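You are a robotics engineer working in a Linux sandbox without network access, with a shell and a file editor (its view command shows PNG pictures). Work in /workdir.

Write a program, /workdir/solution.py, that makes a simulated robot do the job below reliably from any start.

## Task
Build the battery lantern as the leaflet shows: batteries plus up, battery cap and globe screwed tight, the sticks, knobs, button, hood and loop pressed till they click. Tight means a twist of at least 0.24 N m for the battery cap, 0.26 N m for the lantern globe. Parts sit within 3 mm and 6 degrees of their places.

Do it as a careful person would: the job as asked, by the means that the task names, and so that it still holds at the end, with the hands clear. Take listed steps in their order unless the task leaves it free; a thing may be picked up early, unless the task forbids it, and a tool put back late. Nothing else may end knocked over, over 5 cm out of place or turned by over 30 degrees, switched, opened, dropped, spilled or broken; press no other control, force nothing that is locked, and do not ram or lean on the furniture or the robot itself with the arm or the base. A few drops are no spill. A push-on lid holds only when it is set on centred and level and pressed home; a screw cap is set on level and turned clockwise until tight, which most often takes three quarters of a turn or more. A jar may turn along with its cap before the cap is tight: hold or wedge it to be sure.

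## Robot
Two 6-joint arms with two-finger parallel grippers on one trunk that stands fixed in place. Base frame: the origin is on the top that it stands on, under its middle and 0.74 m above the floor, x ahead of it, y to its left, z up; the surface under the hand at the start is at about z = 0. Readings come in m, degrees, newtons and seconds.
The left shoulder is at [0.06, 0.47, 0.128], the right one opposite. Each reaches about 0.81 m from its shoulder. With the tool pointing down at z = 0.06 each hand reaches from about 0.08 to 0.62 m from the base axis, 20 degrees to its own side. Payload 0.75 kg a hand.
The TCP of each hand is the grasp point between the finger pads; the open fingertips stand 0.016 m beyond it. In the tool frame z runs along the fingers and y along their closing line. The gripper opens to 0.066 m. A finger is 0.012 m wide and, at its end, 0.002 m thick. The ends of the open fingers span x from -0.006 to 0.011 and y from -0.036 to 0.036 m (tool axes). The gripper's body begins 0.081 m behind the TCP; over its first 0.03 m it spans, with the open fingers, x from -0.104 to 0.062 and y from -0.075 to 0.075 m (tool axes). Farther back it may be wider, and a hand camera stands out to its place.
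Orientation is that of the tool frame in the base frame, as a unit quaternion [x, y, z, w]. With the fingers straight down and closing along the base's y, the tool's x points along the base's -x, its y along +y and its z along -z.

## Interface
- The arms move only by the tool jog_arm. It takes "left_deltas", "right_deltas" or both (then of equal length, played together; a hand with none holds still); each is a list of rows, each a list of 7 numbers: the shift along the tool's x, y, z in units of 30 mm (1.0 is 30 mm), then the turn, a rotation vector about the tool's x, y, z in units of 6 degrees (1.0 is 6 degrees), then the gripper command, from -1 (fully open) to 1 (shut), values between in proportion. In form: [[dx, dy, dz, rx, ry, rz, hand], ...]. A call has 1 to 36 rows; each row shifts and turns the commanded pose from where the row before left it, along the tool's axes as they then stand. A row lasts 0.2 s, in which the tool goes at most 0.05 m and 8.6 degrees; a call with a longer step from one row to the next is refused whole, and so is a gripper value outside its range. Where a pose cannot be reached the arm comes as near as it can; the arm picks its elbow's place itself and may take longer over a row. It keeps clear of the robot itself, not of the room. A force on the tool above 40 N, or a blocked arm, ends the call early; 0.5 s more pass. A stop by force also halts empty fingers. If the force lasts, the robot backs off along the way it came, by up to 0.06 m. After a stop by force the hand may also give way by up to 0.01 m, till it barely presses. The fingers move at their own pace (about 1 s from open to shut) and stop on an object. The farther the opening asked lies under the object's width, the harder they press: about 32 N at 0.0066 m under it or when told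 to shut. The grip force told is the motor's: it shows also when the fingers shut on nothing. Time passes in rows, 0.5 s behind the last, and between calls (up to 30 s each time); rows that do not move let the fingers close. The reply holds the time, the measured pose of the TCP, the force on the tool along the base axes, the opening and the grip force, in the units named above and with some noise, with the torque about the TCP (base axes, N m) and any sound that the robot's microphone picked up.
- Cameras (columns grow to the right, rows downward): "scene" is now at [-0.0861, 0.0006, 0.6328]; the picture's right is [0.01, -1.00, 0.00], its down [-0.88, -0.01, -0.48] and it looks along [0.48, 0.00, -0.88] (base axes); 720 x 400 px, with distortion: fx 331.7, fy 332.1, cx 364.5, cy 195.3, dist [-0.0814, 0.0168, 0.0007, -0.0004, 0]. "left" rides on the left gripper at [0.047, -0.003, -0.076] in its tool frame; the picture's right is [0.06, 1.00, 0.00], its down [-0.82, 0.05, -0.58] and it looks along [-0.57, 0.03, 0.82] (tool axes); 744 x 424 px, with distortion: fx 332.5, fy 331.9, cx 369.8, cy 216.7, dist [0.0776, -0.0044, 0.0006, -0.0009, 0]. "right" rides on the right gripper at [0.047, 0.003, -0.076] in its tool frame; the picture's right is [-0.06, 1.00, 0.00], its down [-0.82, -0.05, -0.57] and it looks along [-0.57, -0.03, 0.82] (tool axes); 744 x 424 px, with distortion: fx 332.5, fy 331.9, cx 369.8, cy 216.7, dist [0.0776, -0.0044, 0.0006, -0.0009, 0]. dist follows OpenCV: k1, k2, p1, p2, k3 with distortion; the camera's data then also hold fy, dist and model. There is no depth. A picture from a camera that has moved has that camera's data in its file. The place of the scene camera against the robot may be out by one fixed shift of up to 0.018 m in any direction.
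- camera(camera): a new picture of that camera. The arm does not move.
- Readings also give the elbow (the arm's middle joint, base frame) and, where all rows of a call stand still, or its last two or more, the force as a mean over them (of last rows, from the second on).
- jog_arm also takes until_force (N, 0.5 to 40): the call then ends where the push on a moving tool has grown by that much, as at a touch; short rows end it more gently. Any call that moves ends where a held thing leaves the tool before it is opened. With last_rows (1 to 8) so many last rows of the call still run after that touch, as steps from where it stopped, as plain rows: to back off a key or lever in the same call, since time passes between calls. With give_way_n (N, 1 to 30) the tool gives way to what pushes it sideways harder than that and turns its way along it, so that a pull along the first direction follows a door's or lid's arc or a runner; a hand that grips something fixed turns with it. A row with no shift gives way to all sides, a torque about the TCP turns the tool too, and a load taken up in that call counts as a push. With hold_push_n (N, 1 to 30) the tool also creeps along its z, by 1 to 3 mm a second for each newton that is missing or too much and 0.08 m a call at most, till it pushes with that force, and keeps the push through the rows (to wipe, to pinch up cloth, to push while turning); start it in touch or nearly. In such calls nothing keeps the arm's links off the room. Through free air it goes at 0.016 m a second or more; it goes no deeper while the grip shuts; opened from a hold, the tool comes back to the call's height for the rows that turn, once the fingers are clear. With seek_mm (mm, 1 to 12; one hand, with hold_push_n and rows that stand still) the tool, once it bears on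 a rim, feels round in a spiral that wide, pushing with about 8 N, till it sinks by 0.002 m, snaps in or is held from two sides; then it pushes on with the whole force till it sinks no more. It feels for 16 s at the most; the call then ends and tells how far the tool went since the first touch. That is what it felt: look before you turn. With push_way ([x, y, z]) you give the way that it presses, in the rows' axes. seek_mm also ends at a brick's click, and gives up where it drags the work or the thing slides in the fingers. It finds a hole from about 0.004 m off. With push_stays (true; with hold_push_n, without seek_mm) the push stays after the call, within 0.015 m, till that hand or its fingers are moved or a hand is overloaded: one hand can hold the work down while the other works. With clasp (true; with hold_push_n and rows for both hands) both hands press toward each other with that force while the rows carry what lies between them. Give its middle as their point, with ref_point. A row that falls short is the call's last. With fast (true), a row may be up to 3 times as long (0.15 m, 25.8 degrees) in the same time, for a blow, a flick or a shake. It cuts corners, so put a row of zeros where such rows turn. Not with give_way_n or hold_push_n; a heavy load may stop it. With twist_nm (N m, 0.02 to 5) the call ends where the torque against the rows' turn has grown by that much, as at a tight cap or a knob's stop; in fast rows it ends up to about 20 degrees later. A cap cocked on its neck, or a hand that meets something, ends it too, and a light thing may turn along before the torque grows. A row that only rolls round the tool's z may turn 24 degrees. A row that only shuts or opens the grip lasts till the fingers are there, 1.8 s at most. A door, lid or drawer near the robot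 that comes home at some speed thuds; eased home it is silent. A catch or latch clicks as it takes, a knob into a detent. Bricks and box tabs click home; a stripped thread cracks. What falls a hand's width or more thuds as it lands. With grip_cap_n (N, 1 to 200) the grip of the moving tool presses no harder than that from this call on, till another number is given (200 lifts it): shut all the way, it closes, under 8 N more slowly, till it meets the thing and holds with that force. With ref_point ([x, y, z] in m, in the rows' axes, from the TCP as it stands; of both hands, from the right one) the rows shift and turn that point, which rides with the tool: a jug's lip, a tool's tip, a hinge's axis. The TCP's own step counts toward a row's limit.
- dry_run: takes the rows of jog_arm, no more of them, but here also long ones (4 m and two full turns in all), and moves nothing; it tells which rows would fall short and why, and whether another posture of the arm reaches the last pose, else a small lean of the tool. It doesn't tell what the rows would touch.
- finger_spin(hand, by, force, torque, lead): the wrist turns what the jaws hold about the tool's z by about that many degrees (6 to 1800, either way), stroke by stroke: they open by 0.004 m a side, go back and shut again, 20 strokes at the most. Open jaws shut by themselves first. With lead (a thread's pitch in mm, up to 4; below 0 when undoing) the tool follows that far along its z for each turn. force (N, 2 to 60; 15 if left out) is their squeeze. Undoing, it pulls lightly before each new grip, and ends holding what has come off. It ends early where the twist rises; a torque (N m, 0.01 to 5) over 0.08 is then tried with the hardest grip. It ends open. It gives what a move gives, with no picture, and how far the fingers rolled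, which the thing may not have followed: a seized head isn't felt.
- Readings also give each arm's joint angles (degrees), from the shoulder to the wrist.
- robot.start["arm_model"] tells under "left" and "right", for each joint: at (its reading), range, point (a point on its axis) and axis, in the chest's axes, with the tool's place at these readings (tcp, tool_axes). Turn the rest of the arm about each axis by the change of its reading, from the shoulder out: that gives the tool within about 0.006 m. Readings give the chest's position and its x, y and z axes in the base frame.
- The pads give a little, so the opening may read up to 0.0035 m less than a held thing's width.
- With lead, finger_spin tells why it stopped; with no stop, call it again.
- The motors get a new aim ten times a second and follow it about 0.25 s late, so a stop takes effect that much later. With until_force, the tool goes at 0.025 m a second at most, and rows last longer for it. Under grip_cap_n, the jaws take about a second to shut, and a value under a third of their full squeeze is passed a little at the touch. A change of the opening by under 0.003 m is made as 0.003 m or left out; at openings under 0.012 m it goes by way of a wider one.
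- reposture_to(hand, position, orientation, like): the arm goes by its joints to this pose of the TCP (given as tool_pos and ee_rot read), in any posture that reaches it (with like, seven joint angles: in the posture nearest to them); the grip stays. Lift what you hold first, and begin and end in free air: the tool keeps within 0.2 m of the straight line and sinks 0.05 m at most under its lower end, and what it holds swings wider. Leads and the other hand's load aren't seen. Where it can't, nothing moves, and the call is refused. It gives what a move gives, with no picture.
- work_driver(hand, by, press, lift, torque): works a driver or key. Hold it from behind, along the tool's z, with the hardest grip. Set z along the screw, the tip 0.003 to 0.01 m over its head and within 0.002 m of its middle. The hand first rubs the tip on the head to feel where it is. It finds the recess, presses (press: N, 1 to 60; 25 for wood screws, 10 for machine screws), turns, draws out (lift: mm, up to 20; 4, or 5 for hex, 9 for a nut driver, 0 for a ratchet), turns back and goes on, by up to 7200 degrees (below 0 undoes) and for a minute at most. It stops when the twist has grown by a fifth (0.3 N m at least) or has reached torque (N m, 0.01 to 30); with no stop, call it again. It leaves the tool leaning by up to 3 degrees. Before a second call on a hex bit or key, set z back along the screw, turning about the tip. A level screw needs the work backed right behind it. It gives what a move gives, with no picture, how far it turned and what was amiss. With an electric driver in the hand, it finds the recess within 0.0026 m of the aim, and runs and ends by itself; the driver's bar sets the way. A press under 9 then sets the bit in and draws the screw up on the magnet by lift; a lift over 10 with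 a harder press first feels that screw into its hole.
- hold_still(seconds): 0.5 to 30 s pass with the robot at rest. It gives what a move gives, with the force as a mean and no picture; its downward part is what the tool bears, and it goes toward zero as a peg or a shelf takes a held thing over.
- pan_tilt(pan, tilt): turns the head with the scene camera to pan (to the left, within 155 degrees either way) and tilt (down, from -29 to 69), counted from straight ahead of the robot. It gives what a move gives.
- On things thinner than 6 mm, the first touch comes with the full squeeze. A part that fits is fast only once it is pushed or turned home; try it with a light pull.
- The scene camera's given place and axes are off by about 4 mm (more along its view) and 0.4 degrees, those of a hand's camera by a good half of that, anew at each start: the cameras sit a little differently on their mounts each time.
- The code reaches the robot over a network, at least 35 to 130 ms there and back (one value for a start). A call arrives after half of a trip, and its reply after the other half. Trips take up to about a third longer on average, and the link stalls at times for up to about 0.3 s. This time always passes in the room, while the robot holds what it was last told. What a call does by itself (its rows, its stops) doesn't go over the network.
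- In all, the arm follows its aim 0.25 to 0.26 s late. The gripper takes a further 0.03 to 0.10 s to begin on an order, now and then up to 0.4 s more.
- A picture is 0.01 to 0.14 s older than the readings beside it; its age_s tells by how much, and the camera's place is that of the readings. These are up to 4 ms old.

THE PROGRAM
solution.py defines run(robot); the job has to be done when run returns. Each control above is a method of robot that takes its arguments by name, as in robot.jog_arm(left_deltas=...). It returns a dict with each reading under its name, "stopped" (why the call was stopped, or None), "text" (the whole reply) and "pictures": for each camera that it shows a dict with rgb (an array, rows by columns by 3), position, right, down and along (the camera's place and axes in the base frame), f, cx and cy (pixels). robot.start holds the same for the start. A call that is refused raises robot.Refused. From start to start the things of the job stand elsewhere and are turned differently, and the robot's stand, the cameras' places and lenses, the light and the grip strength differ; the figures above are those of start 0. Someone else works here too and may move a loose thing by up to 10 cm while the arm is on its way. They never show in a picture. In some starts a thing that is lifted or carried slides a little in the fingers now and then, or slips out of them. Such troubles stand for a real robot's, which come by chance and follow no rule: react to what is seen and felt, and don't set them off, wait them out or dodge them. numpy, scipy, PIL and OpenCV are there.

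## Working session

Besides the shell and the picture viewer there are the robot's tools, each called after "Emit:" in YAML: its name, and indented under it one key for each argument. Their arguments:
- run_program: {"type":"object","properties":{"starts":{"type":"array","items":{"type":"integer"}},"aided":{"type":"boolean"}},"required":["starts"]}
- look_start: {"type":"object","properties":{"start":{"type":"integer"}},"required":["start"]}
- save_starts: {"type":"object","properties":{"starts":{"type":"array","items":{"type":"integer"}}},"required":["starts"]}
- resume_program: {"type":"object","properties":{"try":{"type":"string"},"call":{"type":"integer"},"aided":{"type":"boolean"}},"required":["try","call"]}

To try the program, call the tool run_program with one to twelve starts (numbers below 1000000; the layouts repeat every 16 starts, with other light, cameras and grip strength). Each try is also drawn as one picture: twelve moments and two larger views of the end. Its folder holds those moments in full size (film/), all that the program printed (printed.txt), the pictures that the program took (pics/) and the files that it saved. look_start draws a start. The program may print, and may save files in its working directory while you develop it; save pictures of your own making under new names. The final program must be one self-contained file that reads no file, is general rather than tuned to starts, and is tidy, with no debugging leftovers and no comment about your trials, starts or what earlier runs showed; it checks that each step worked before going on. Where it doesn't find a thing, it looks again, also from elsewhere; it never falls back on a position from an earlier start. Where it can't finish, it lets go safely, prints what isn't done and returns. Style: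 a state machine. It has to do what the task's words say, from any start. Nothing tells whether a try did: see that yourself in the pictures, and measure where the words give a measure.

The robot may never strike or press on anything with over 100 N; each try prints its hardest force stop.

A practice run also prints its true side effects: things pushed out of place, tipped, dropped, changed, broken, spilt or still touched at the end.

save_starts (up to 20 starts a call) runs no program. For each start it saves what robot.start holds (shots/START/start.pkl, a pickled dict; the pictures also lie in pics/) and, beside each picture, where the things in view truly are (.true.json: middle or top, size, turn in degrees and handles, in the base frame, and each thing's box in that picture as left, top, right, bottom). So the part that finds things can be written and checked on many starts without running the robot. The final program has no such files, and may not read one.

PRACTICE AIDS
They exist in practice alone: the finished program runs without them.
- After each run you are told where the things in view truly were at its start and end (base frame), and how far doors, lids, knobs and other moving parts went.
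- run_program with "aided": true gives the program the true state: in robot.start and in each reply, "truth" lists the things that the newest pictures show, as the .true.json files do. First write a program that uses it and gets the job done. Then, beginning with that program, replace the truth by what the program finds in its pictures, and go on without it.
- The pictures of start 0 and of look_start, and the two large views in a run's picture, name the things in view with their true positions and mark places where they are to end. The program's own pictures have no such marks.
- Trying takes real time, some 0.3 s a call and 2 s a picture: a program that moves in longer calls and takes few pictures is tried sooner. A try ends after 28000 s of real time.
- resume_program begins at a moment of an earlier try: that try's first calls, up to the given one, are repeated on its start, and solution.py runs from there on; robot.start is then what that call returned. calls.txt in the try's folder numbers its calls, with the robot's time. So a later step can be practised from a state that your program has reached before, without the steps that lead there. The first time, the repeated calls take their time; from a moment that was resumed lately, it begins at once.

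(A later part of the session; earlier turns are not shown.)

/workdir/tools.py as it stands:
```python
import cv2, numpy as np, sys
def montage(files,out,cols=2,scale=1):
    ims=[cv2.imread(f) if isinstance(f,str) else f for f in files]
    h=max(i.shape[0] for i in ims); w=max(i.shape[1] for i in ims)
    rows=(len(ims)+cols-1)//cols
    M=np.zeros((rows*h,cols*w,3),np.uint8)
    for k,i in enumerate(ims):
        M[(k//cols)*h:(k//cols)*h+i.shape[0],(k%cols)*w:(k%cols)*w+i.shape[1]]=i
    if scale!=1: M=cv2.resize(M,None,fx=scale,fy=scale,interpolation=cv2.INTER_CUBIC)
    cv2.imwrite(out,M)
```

View /workdir/tmp/a.png

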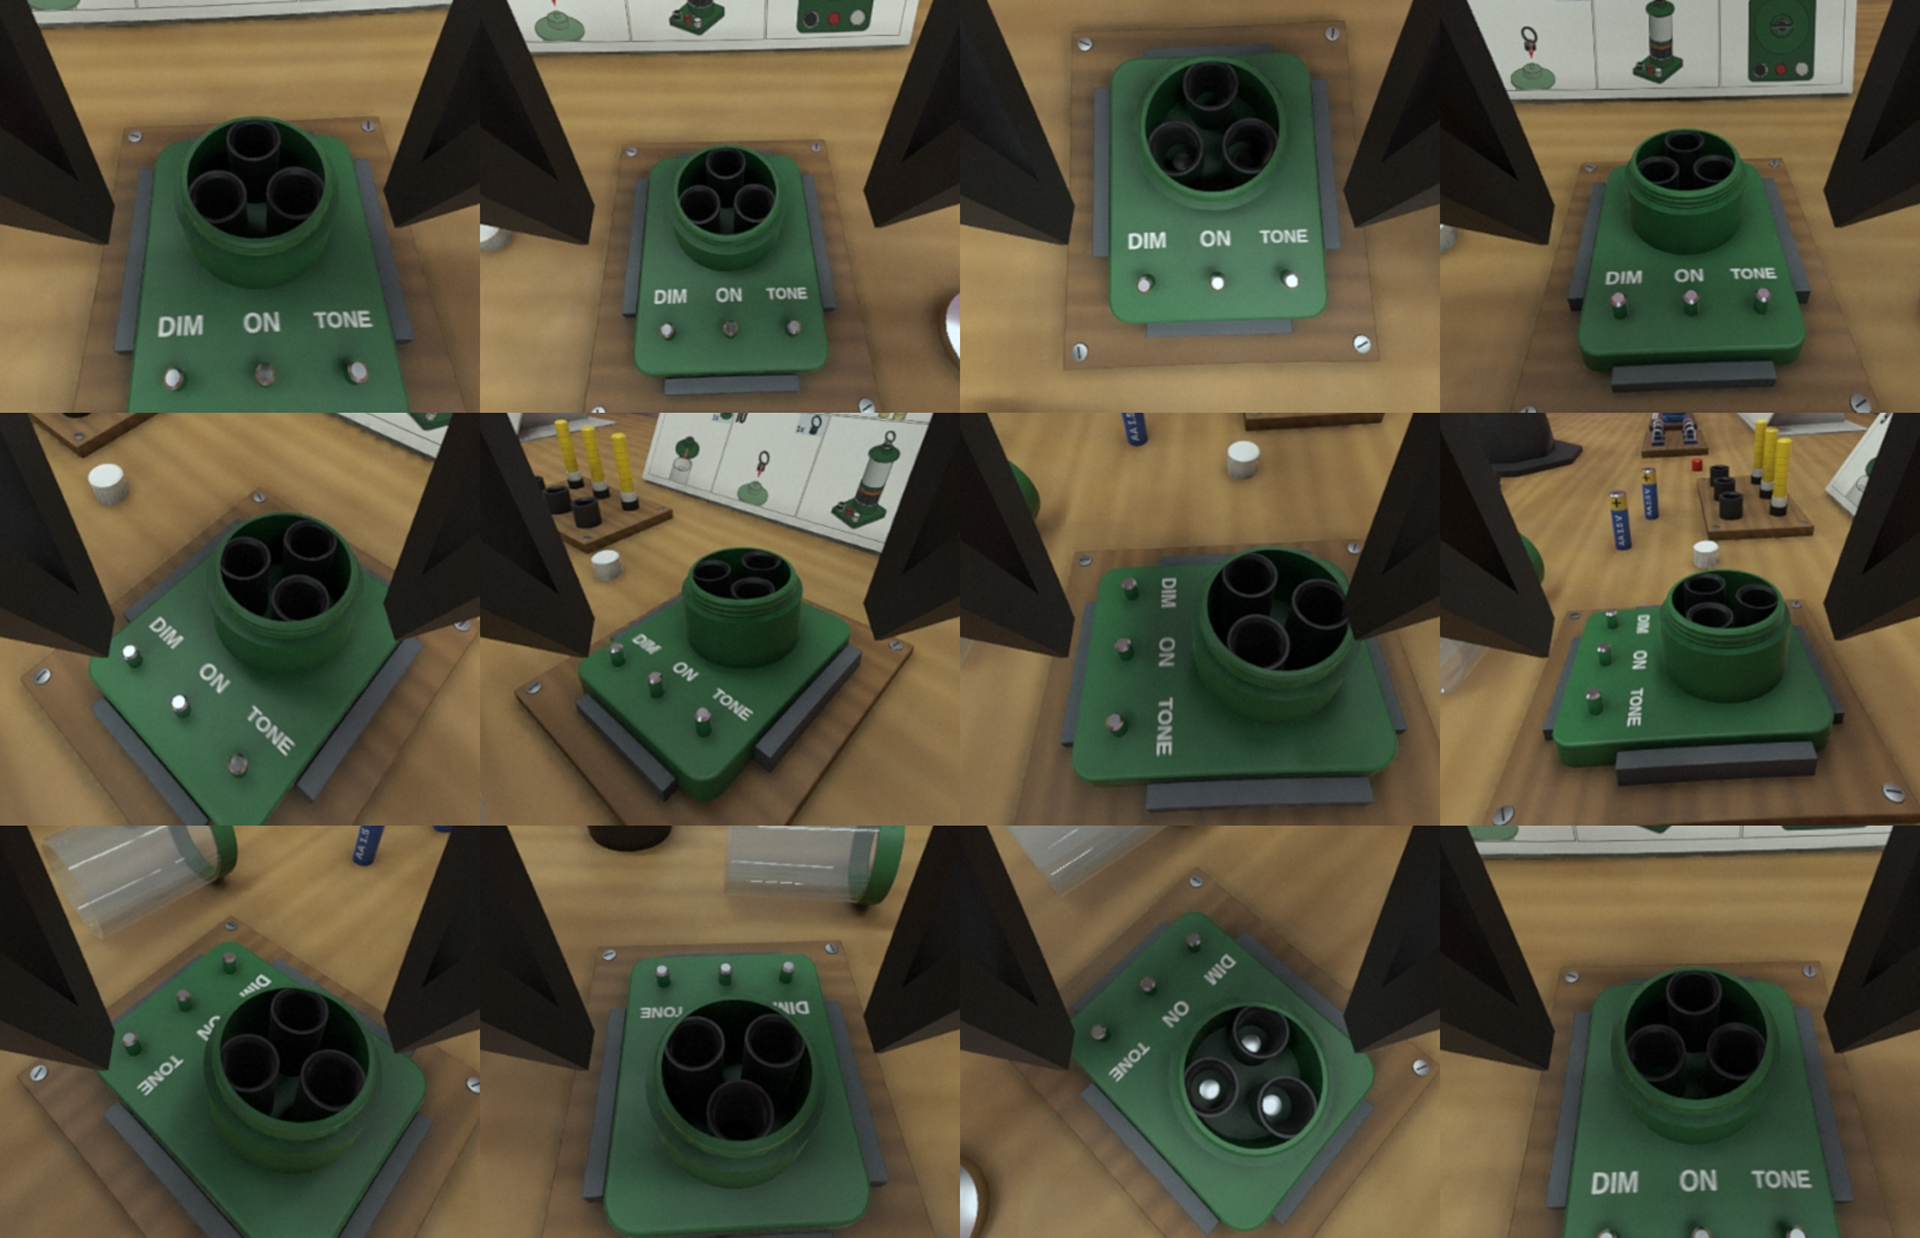

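View /workdir/tmp/b.png

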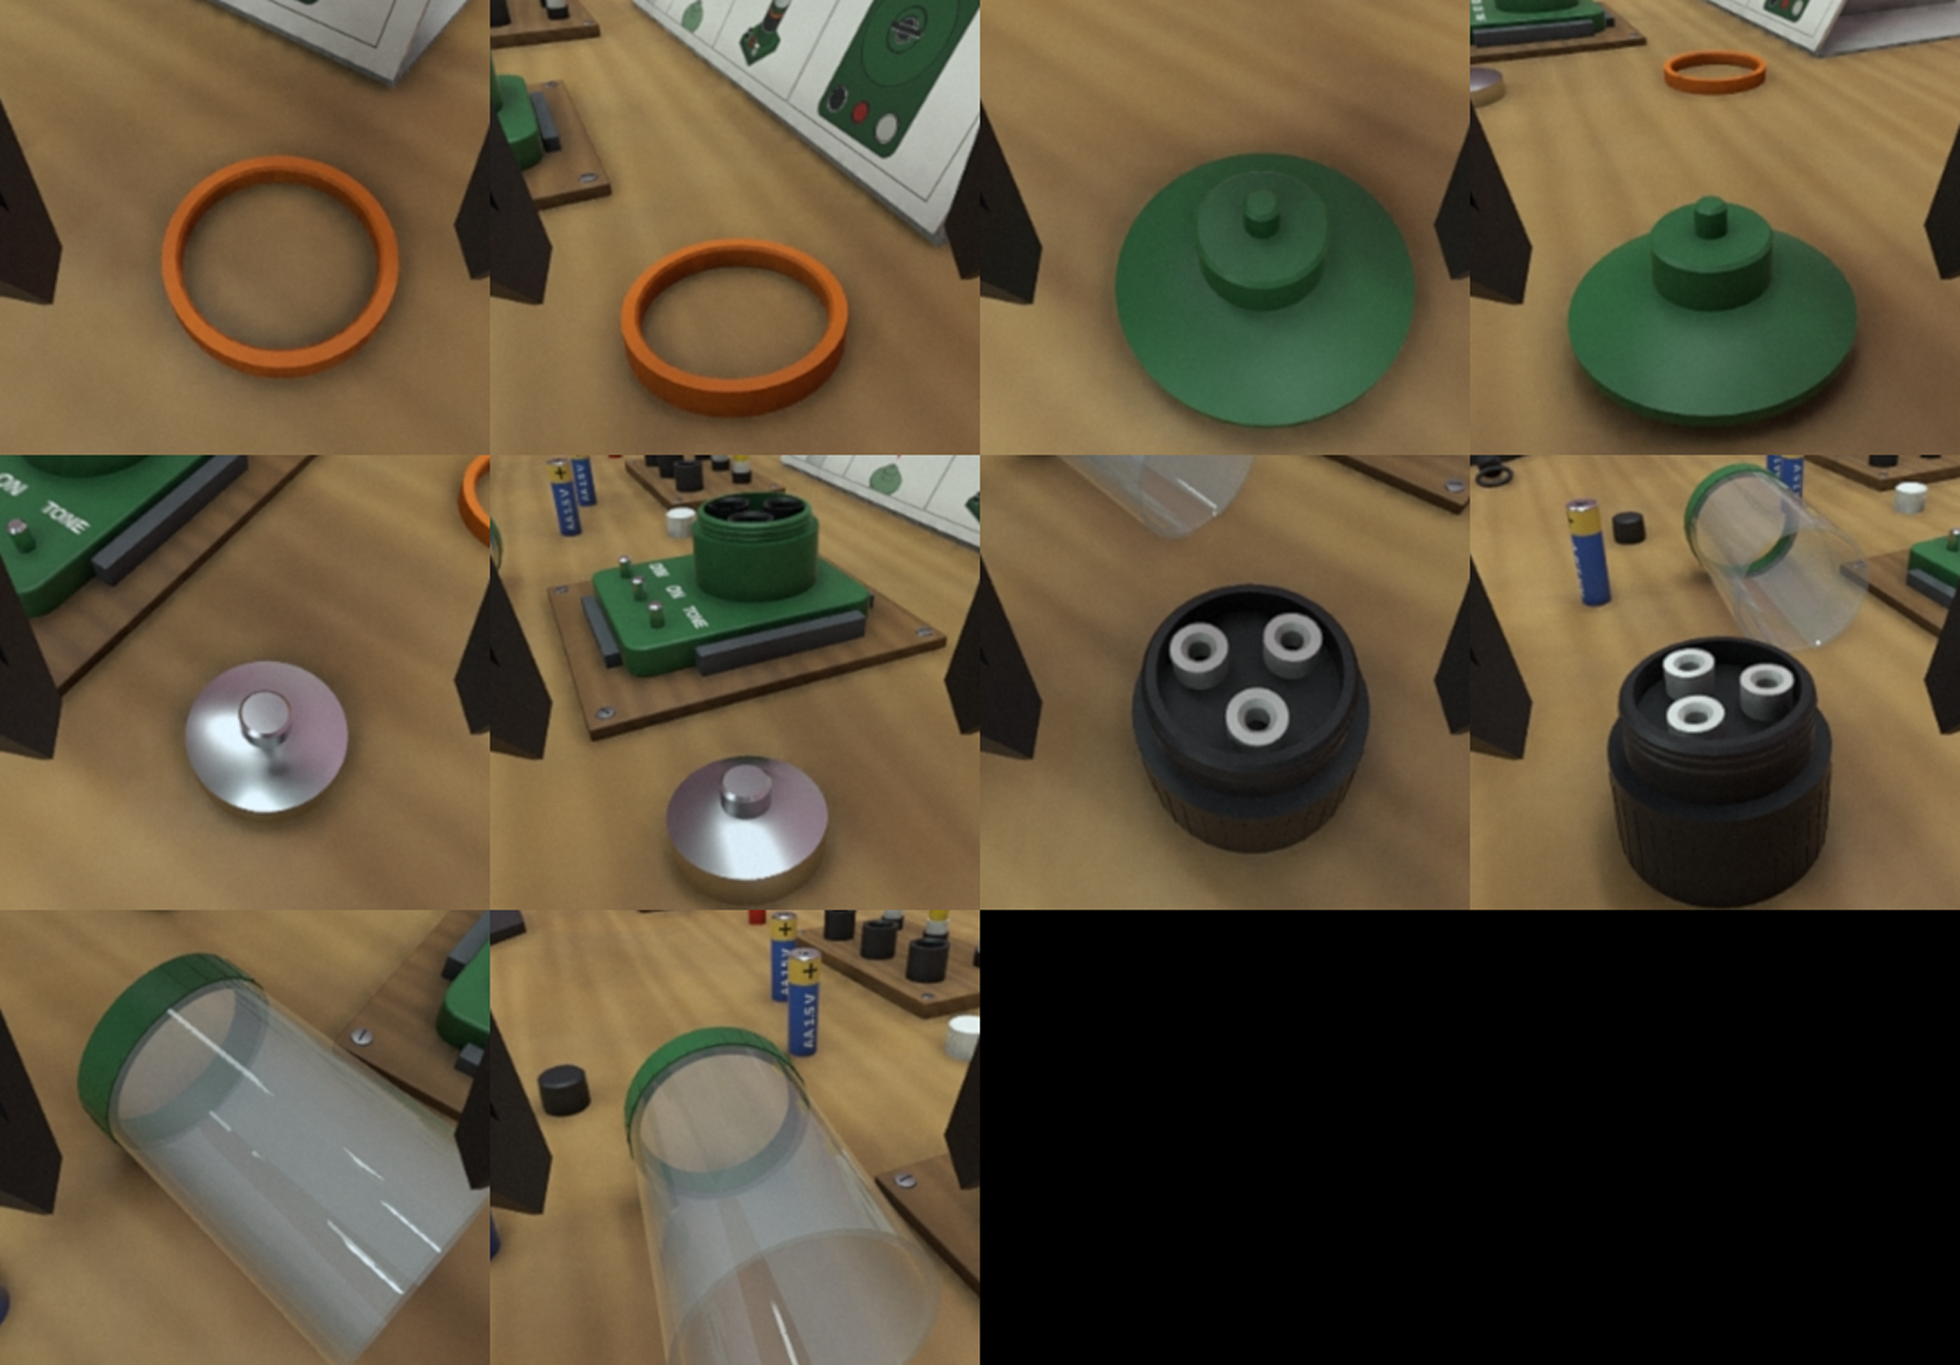

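View /workdir/tmp/c.png

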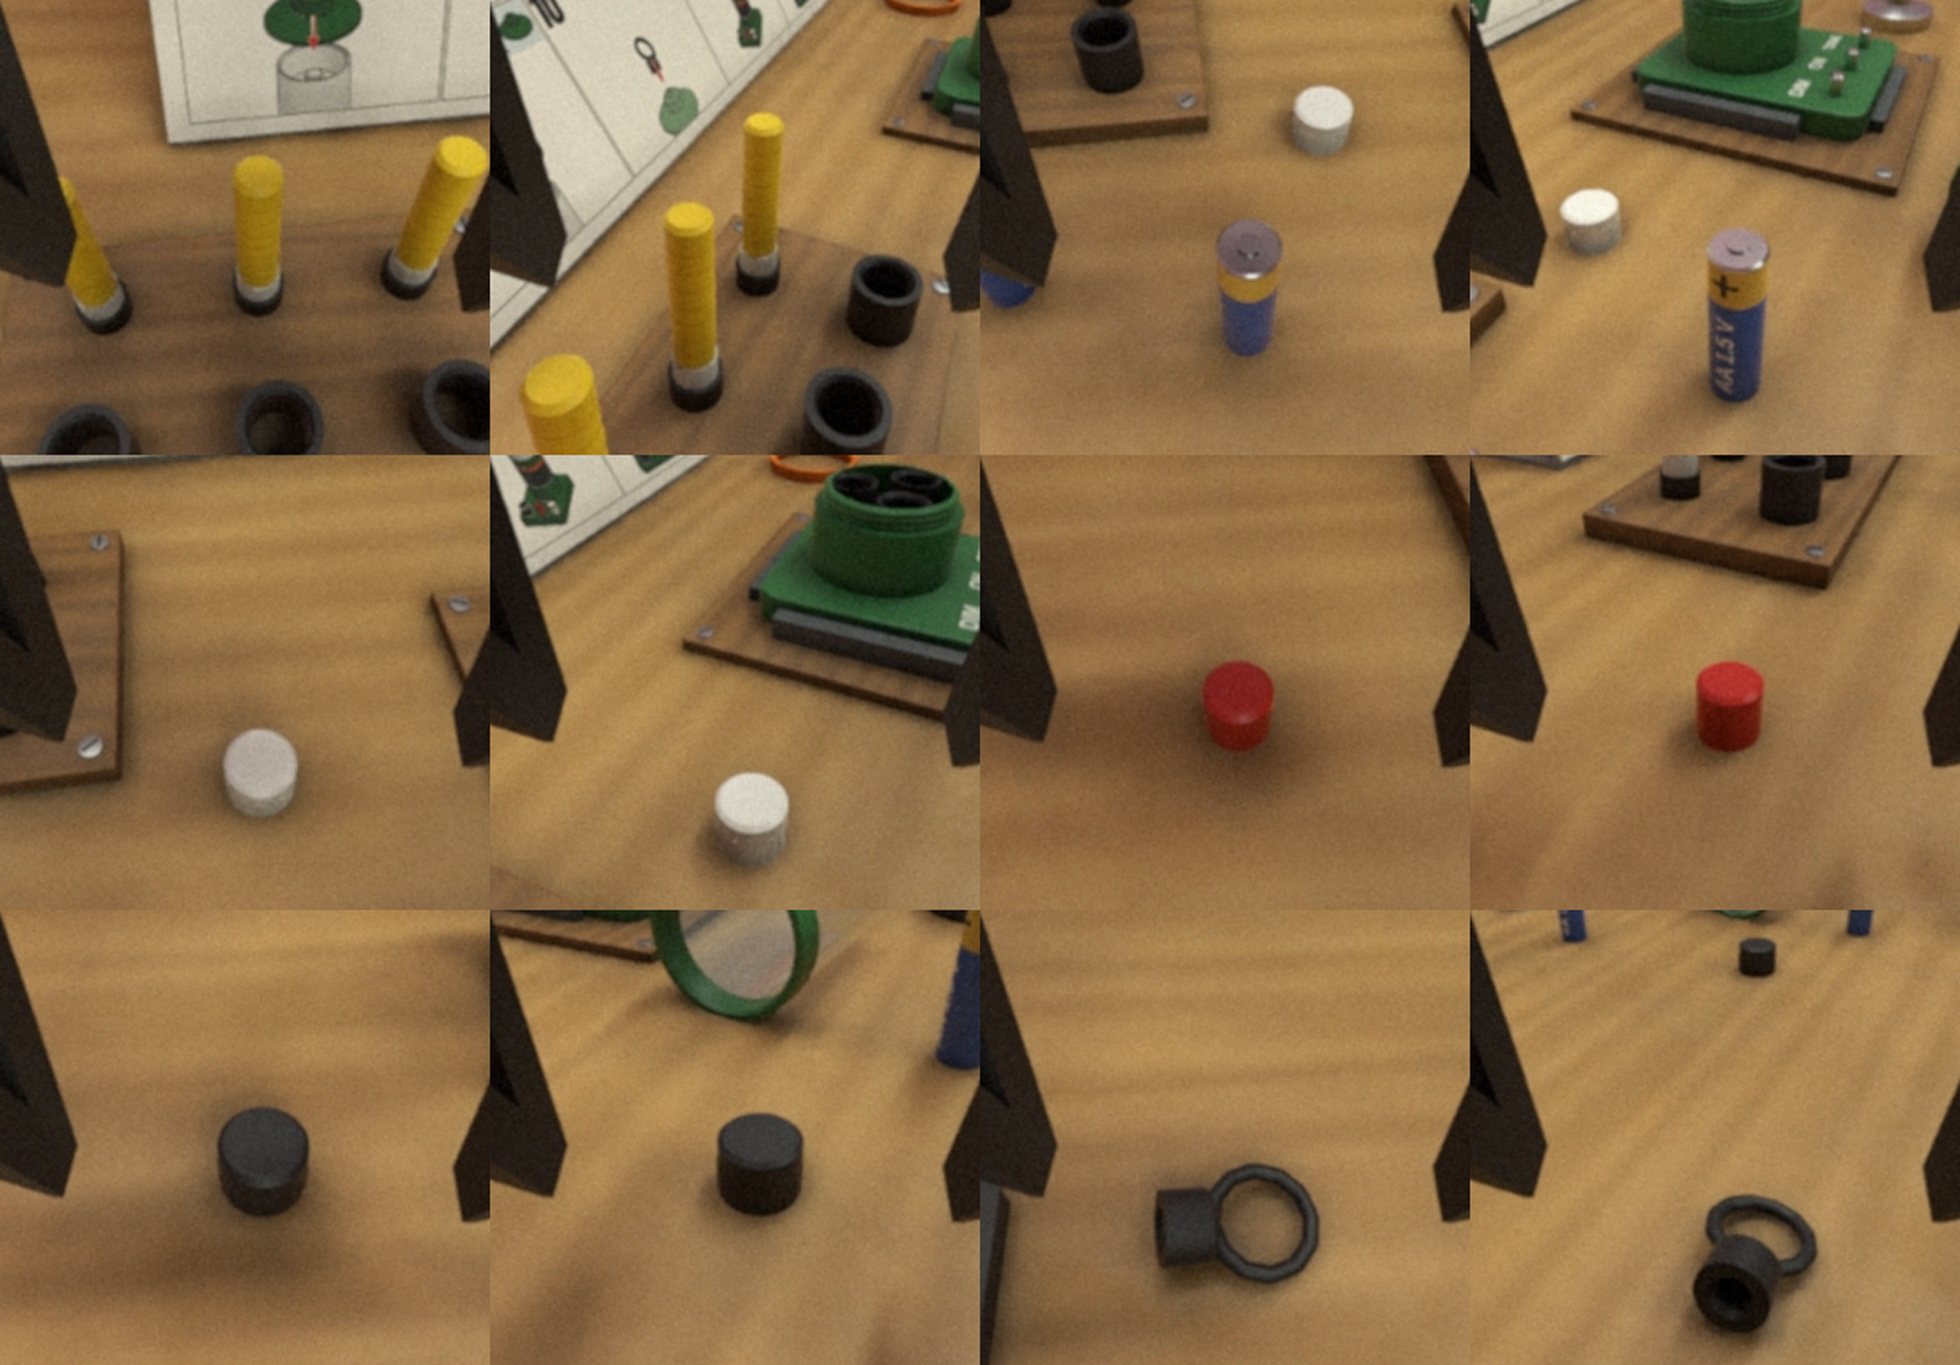

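```bash
cd /workdir
cat > vis.py <<'E'
import numpy as np, cv2
from scipy.spatial.transform import Rotation as Rot
from scipy.ndimage import gaussian_filter1d
def rv(v): return Rot.from_rotvec(v).as_matrix()
def tf(R=None,p=(0,0,0)):
    T=np.eye(4)
    if R is not None: T[:3,:3]=R
    T[:3,3]=p; return T
def inv(T): return tf(T[:3,:3].T,-T[:3,:3].T@T[:3,3])
def app(T,P): return P@T[:3,:3].T+T[:3,3]
def unit(v): return v/np.maximum(np.linalg.norm(v,axis=-1,keepdims=True),1e-12)
class View:
    def __init__(s,pic,T=None):
        u,_,vt=np.linalg.svd(np.array([pic['right'],pic['down'],pic['along']]).T)
        s.T=tf(u@vt,pic['position']) if T is None else T
        s.f=np.array([pic['f'],pic['fy']]); s.c=np.array([pic['cx'],pic['cy']]); s.d=np.array(pic['dist'],float)
        s.rgb=pic['rgb']; s.img=s.rgb.astype(np.float32); s.h,s.w=s.rgb.shape[:2]; s.mask=None
    def px(s,P):
        C=(P-s.T[:3,3])@s.T[:3,:3]; z=np.maximum(C[...,2],1e-3); x=np.clip(C[...,0]/z,-2,2); y=np.clip(C[...,1]/z,-2,2)
        k1,k2,p1,p2,k3=s.d; r=x*x+y*y; g=1+r*(k1+r*(k2+r*k3))
        return np.stack([x*g+2*p1*x*y+p2*(r+2*x*x),y*g+p1*(r+2*y*y)+2*p2*x*y],-1)*s.f+s.c
    def ray(s,uv):
        K=np.array([[s.f[0],0,s.c[0]],[0,s.f[1],s.c[1]],[0,0,1]])
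        n=cv2.undistortPointsIter(np.array(uv,float).reshape(-1,1,2),K,s.d,None,None,(3,30,1e-9)).reshape(-1,2)
        return unit(np.c_[n,np.ones(len(n))]@s.T[:3,:3].T)
    def on_plane(s,uv,z):
        r=s.ray(uv); return s.T[:3,3]+r*((z-s.T[2,3])/r[:,2])[:,None]
def circle(r,z,n,at=(0,0)):
    a=(np.arange(n)+0.5)*2*np.pi/n; c,s=np.cos(a),np.sin(a)
    return np.c_[at[0]+r*c,at[1]+r*s,np.full(n,z)],np.c_[-s,c,0*a]
def line(a,b,n):
    a=np.array(a,float);b=np.array(b,float); t=(np.arange(n)+0.5)/n
    return a+t[:,None]*(b-a),np.tile(unit(b-a),(n,1))
def wall(r0,z0,r1,z1,n,eye,at=(0,0)):
    e=eye-[at[0],at[1],0]; k=(r1-r0)/(z1-z0); c=(r0+k*(e[2]-z0))/max(np.hypot(e[0],e[1]),1e-6)
    ok=abs(c)<1; a0=np.arctan2(e[1],e[0]); da=np.arccos(np.clip(c,-1,1)); out=[]
    for a in(a0-da,a0+da):
        u=np.array([np.cos(a),np.sin(a)]); P,T=line([*(at+r0*u),z0],[*(at+r1*u),z1],n)
        out.append((P,T*ok))
    return np.vstack([o[0] for o in out]),np.vstack([o[1] for o in out])
def tube(r0,r1,z0,z1,at=(0,0),e=0.00015):
    def f(P):
        r=np.hypot(P[...,0]-at[0],P[...,1]-at[1]); return (r>=r0+(e if r0 else 0))&(r<r1-e)&(P[...,2]>z0+e)&(P[...,2]<z1-e)
    return f
STEPS=np.r_[np.arange(0.0006,0.02,0.0006),np.arange(0.02,0.13,0.0012)]
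def visible(P,eye,solids):
    Q=P[:,None]+unit(eye-P)[:,None]*STEPS[None,:,None]; hit=np.zeros(len(P),bool)
    for f in solids: hit|=f(Q).any(1)
    return ~hit
def samples(model,view,T):
    eye=app(inv(T),view.T[:3,3]); E,solids=model(eye)
    P=np.vstack([e[0] for e in E]); D=np.vstack([e[1] for e in E]); ids=np.concatenate([np.full(len(e[0]),i) for i,e in enumerate(E)])
    W=app(T,P); uv=view.px(W); t=view.px(W+1e-4*D@T[:3,:3].T)-uv
    ok=(np.linalg.norm(t,axis=1)>1e-3)&(uv[:,0]>3)&(uv[:,0]<view.w-4)&(uv[:,1]>3)&(uv[:,1]<view.h-4)
    ok[ok]=visible(P[ok],eye,solids)
    if view.mask is not None: ok[ok]=~view.mask[uv[ok,1].round().astype(int),uv[ok,0].round().astype(int)]
    t=unit(t); return P,uv,np.c_[-t[:,1],t[:,0]],ok,ids
def profiles(view,uv,n,R):
    s=np.arange(-R-2,R+2.01,0.5); t=np.c_[n[:,1],-n[:,0]]; acc=0
    for k in(-1,0,1):
        m=(uv[:,None]+k*t[:,None]+n[:,None]*s[None,:,None]).astype(np.float32)
        acc=acc+cv2.remap(view.img,m[...,0],m[...,1],cv2.INTER_LINEAR,borderMode=cv2.BORDER_REPLICATE)
    g=gaussian_filter1d(acc/3,1.2,axis=1,order=1)*2
    m=np.sqrt((g**2).sum(-1))
    return s[4:-4],m[:,4:-4]
def peaks(s,m,sig,floor=2.5):
    pk=(m[:,1:-1]>=m[:,:-2])&(m[:,1:-1]>m[:,2:])
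    den=m[:,:-2]-2*m[:,1:-1]+m[:,2:]
    off=s[1:-1]+0.25*(m[:,:-2]-m[:,2:])/np.minimum(den,-1e-6)*pk
    sc=pk*np.sqrt(np.maximum(m[:,1:-1]-floor,0))*np.exp(-0.5*(off/sig)**2)
    j=sc.argmax(1); i=np.arange(len(m)); st=m[i,j+1]
    return off[i,j],np.where(sc[i,j]>0,np.clip((st-floor)/8,0,1),0)
def shift_search(view,uv,n,R):
    g=cv2.GaussianBlur(view.img,(0,0),1.3); gx=cv2.Sobel(g,cv2.CV_32F,1,0)/8; gy=cv2.Sobel(g,cv2.CV_32F,0,1)/8
    pad=lambda a:np.pad(a,((R,R),(R,R),(0,0))); gx,gy=pad(gx),pad(gy); acc=np.zeros((2*R+1,2*R+1))
    for (u,v),(a,b) in zip(uv.round().astype(int),n):
        X=gx[v:v+2*R+1,u:u+2*R+1];Y=gy[v:v+2*R+1,u:u+2*R+1]
        m=np.sqrt(((a*X+b*Y)**2).sum(-1))-0.7*np.sqrt(((b*X-a*Y)**2).sum(-1)); acc+=np.clip(m,0,7)
    j=np.unravel_index(acc.argmax(),acc.shape); return np.array([j[1]-R,j[0]-R],float)
def bump(T,x): return tf(rv(x[3:6])@T[:3,:3],T[:3,3]+x[:3])
def fit(model,view,T0,sd,search=0,scales=(5,4,3,2,1.5,1,1)):
    T=T0.copy(); L=np.diag(1/np.array(sd,float)**2)
    for it,sg in enumerate(([0] if search else [])+list(scales)):
        P,uv,n,ok,ids=samples(model,view,T); P,uv,n=P[ok],uv[ok],n[ok]
        if sg==0:
            d=shift_search(view,uv,n,search); c=uv.mean(0); a,b=view.ray([c,c+d]); C=view.T[:3,3]
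            T=tf(None,C)@tf(rv(np.cross(a,b)))@tf(None,-C)@T; continue
        off,w=peaks(*profiles(view,uv,n,int(2*sg+1)),sg); tgt=uv+off[:,None]*n
        for k in range(3):
            u0=view.px(app(T,P)); r=((tgt-u0)*n).sum(1)
            Jm=np.array([((view.px(app(bump(T,e*1e-5),P))-u0)*n).sum(1)/1e-5 for e in np.eye(6)]).T
            ww=w/(1+(r/(0.5*sg))**2)/max(1,sg)**2
            x=np.r_[T[:3,3]-T0[:3,3],Rot.from_matrix(T[:3,:3]@T0[:3,:3].T).as_rotvec()]
            H=Jm.T@(Jm*ww[:,None])+L; T=bump(T,np.linalg.solve(H,Jm.T@(ww*r)-L@x))
    return T,float((w*(abs(r)<1)).mean()),H
def overlay(model,view,T,sc=3,box=None,flip=True):
    P,uv,n,ok,ids=samples(model,view,T); uv=uv[ok]
    if box is None: box=[max(0,int(uv[:,0].min())-12),max(0,int(uv[:,1].min())-12),int(uv[:,0].max())+12,int(uv[:,1].max())+12]
    im=(255*(view.rgb[box[1]:box[3],box[0]:box[2],::-1]/255.)**0.6).astype(np.uint8)
    if sc>20: sc=sc/max(im.shape[:2])
    im=cv2.resize(im,None,fx=sc,fy=sc,interpolation=cv2.INTER_CUBIC)
    for p in (uv-box[:2]+0.5)*sc-0.5: cv2.circle(im,(int(p[0]*16),int(p[1]*16)),18,(255,0,255),-1,cv2.LINE_AA,4)
    return np.ascontiguousarray(im[::-1,::-1]) if flip else im
E
cat > m_foot.py <<'E'
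from vis import *
G=dict(hx=.056,hy=.044,cr=.010,zp=.018,nx=.02,rn=.0255,ri=.0235,zn=.054,rb=.028,zb=.044,px=-.04,py=.029,rp=.003,zpin=.027,sx=.067,sy=.054,rs=.0035,zs=.0065,tr=.013,to=.0095,ti=.008,zt=.05,fil=.001)
def foot(g,screws=True):
    def m(eye):
        E=[];hx,hy,cr,zp=g['hx'],g['hy'],g['cr'],g['zp']
        for s in(-1,1):
            E.append(line([s*hx,-hy+cr,zp],[s*hx,hy-cr,zp],24)); E.append(line([-hx+cr,s*hy,zp],[hx-cr,s*hy,zp],30))
        P,T=circle(cr,zp,24); P[:,0]+=np.sign(P[:,0])*(hx-cr); P[:,1]+=np.sign(P[:,1])*(hy-cr); E.append((P,T))
        N=(g['nx'],0)
        E+=[circle(g['rn'],g['zn'],60,N),circle(g['ri'],g['zn'],60,N),circle(g['rb'],zp,60,N),wall(g['rb'],zp,g['rb'],g['zb'],8,eye,N)]
        S=[tube(g['ri'],g['rn'],0,g['zn'],N),tube(g['ri'],g['rb'],0,g['zb'],N),lambda Q:(abs(Q[...,0])<hx-.001)&(abs(Q[...,1])<hy-.001)&(Q[...,2]<zp-.0005)]
        for k in(-1,0,1):
            at=(g['px'],k*g['py']); E+=[circle(g['rp'],g['zpin'],12,at),wall(g['rp'],zp,g['rp'],g['zpin'],2,eye,at)]; S.append(tube(0,g['rp'],0,g['zpin'],at))
            at=(g['nx']+g['tr']*np.cos(k*2.0944),g['tr']*np.sin(k*2.0944)); E+=[circle(g['to'],g['zt'],20,at),circle(g['ti'],g['zt'],20,at)]; S.append(tube(g['ti'],g['to'],0,g['zt'],at))
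        if screws:
            for a in(-1,1):
                for b in(-1,1): E.append(circle(g['rs'],g['zs'],14,(a*g['sx'],b*g['sy'])))
        return E,S
    return m
E
cat > t1.py <<'E'
import pickle
from m_foot import *
from tools import *
np.set_printoptions(suppress=True,precision=2,linewidth=160)
S=[s for s in pickle.load(open('runs/005_start0/data.pkl','rb'))['shots'] if s['tag']=='foot']
T0=tf(None,[0.315,-0.03,0]); ims=[]
for i in (2,3,6,10):
    v=View(S[i]['pic']); T,q,H=fit(foot(G),v,T0,[.01,.01,.01,.06,.06,.06],search=35)
    print(i,q,(T[:3,3]-T0[:3,3])*1000,Rot.from_matrix(T[:3,:3]).as_rotvec(degrees=True)); ims.append(overlay(foot(G),v,T,600))
montage(ims,'tmp/a.png',2)
E
python3 t1.py
```

```text
2 0.4850410521030426 [ 3.34 -7.6   1.21] [-2.78 -3.81 -1.51]
3 0.40844595432281494 [ 3.64 -2.74  8.23] [-0.75  0.94 -1.87]
6 0.43495050072669983 [ 7.08 -3.15  5.75] [-0.86 -4.75 -2.14]
10 0.3776881992816925 [5.6  3.61 0.98] [ 0.65 -2.18 -1.2 ]
```

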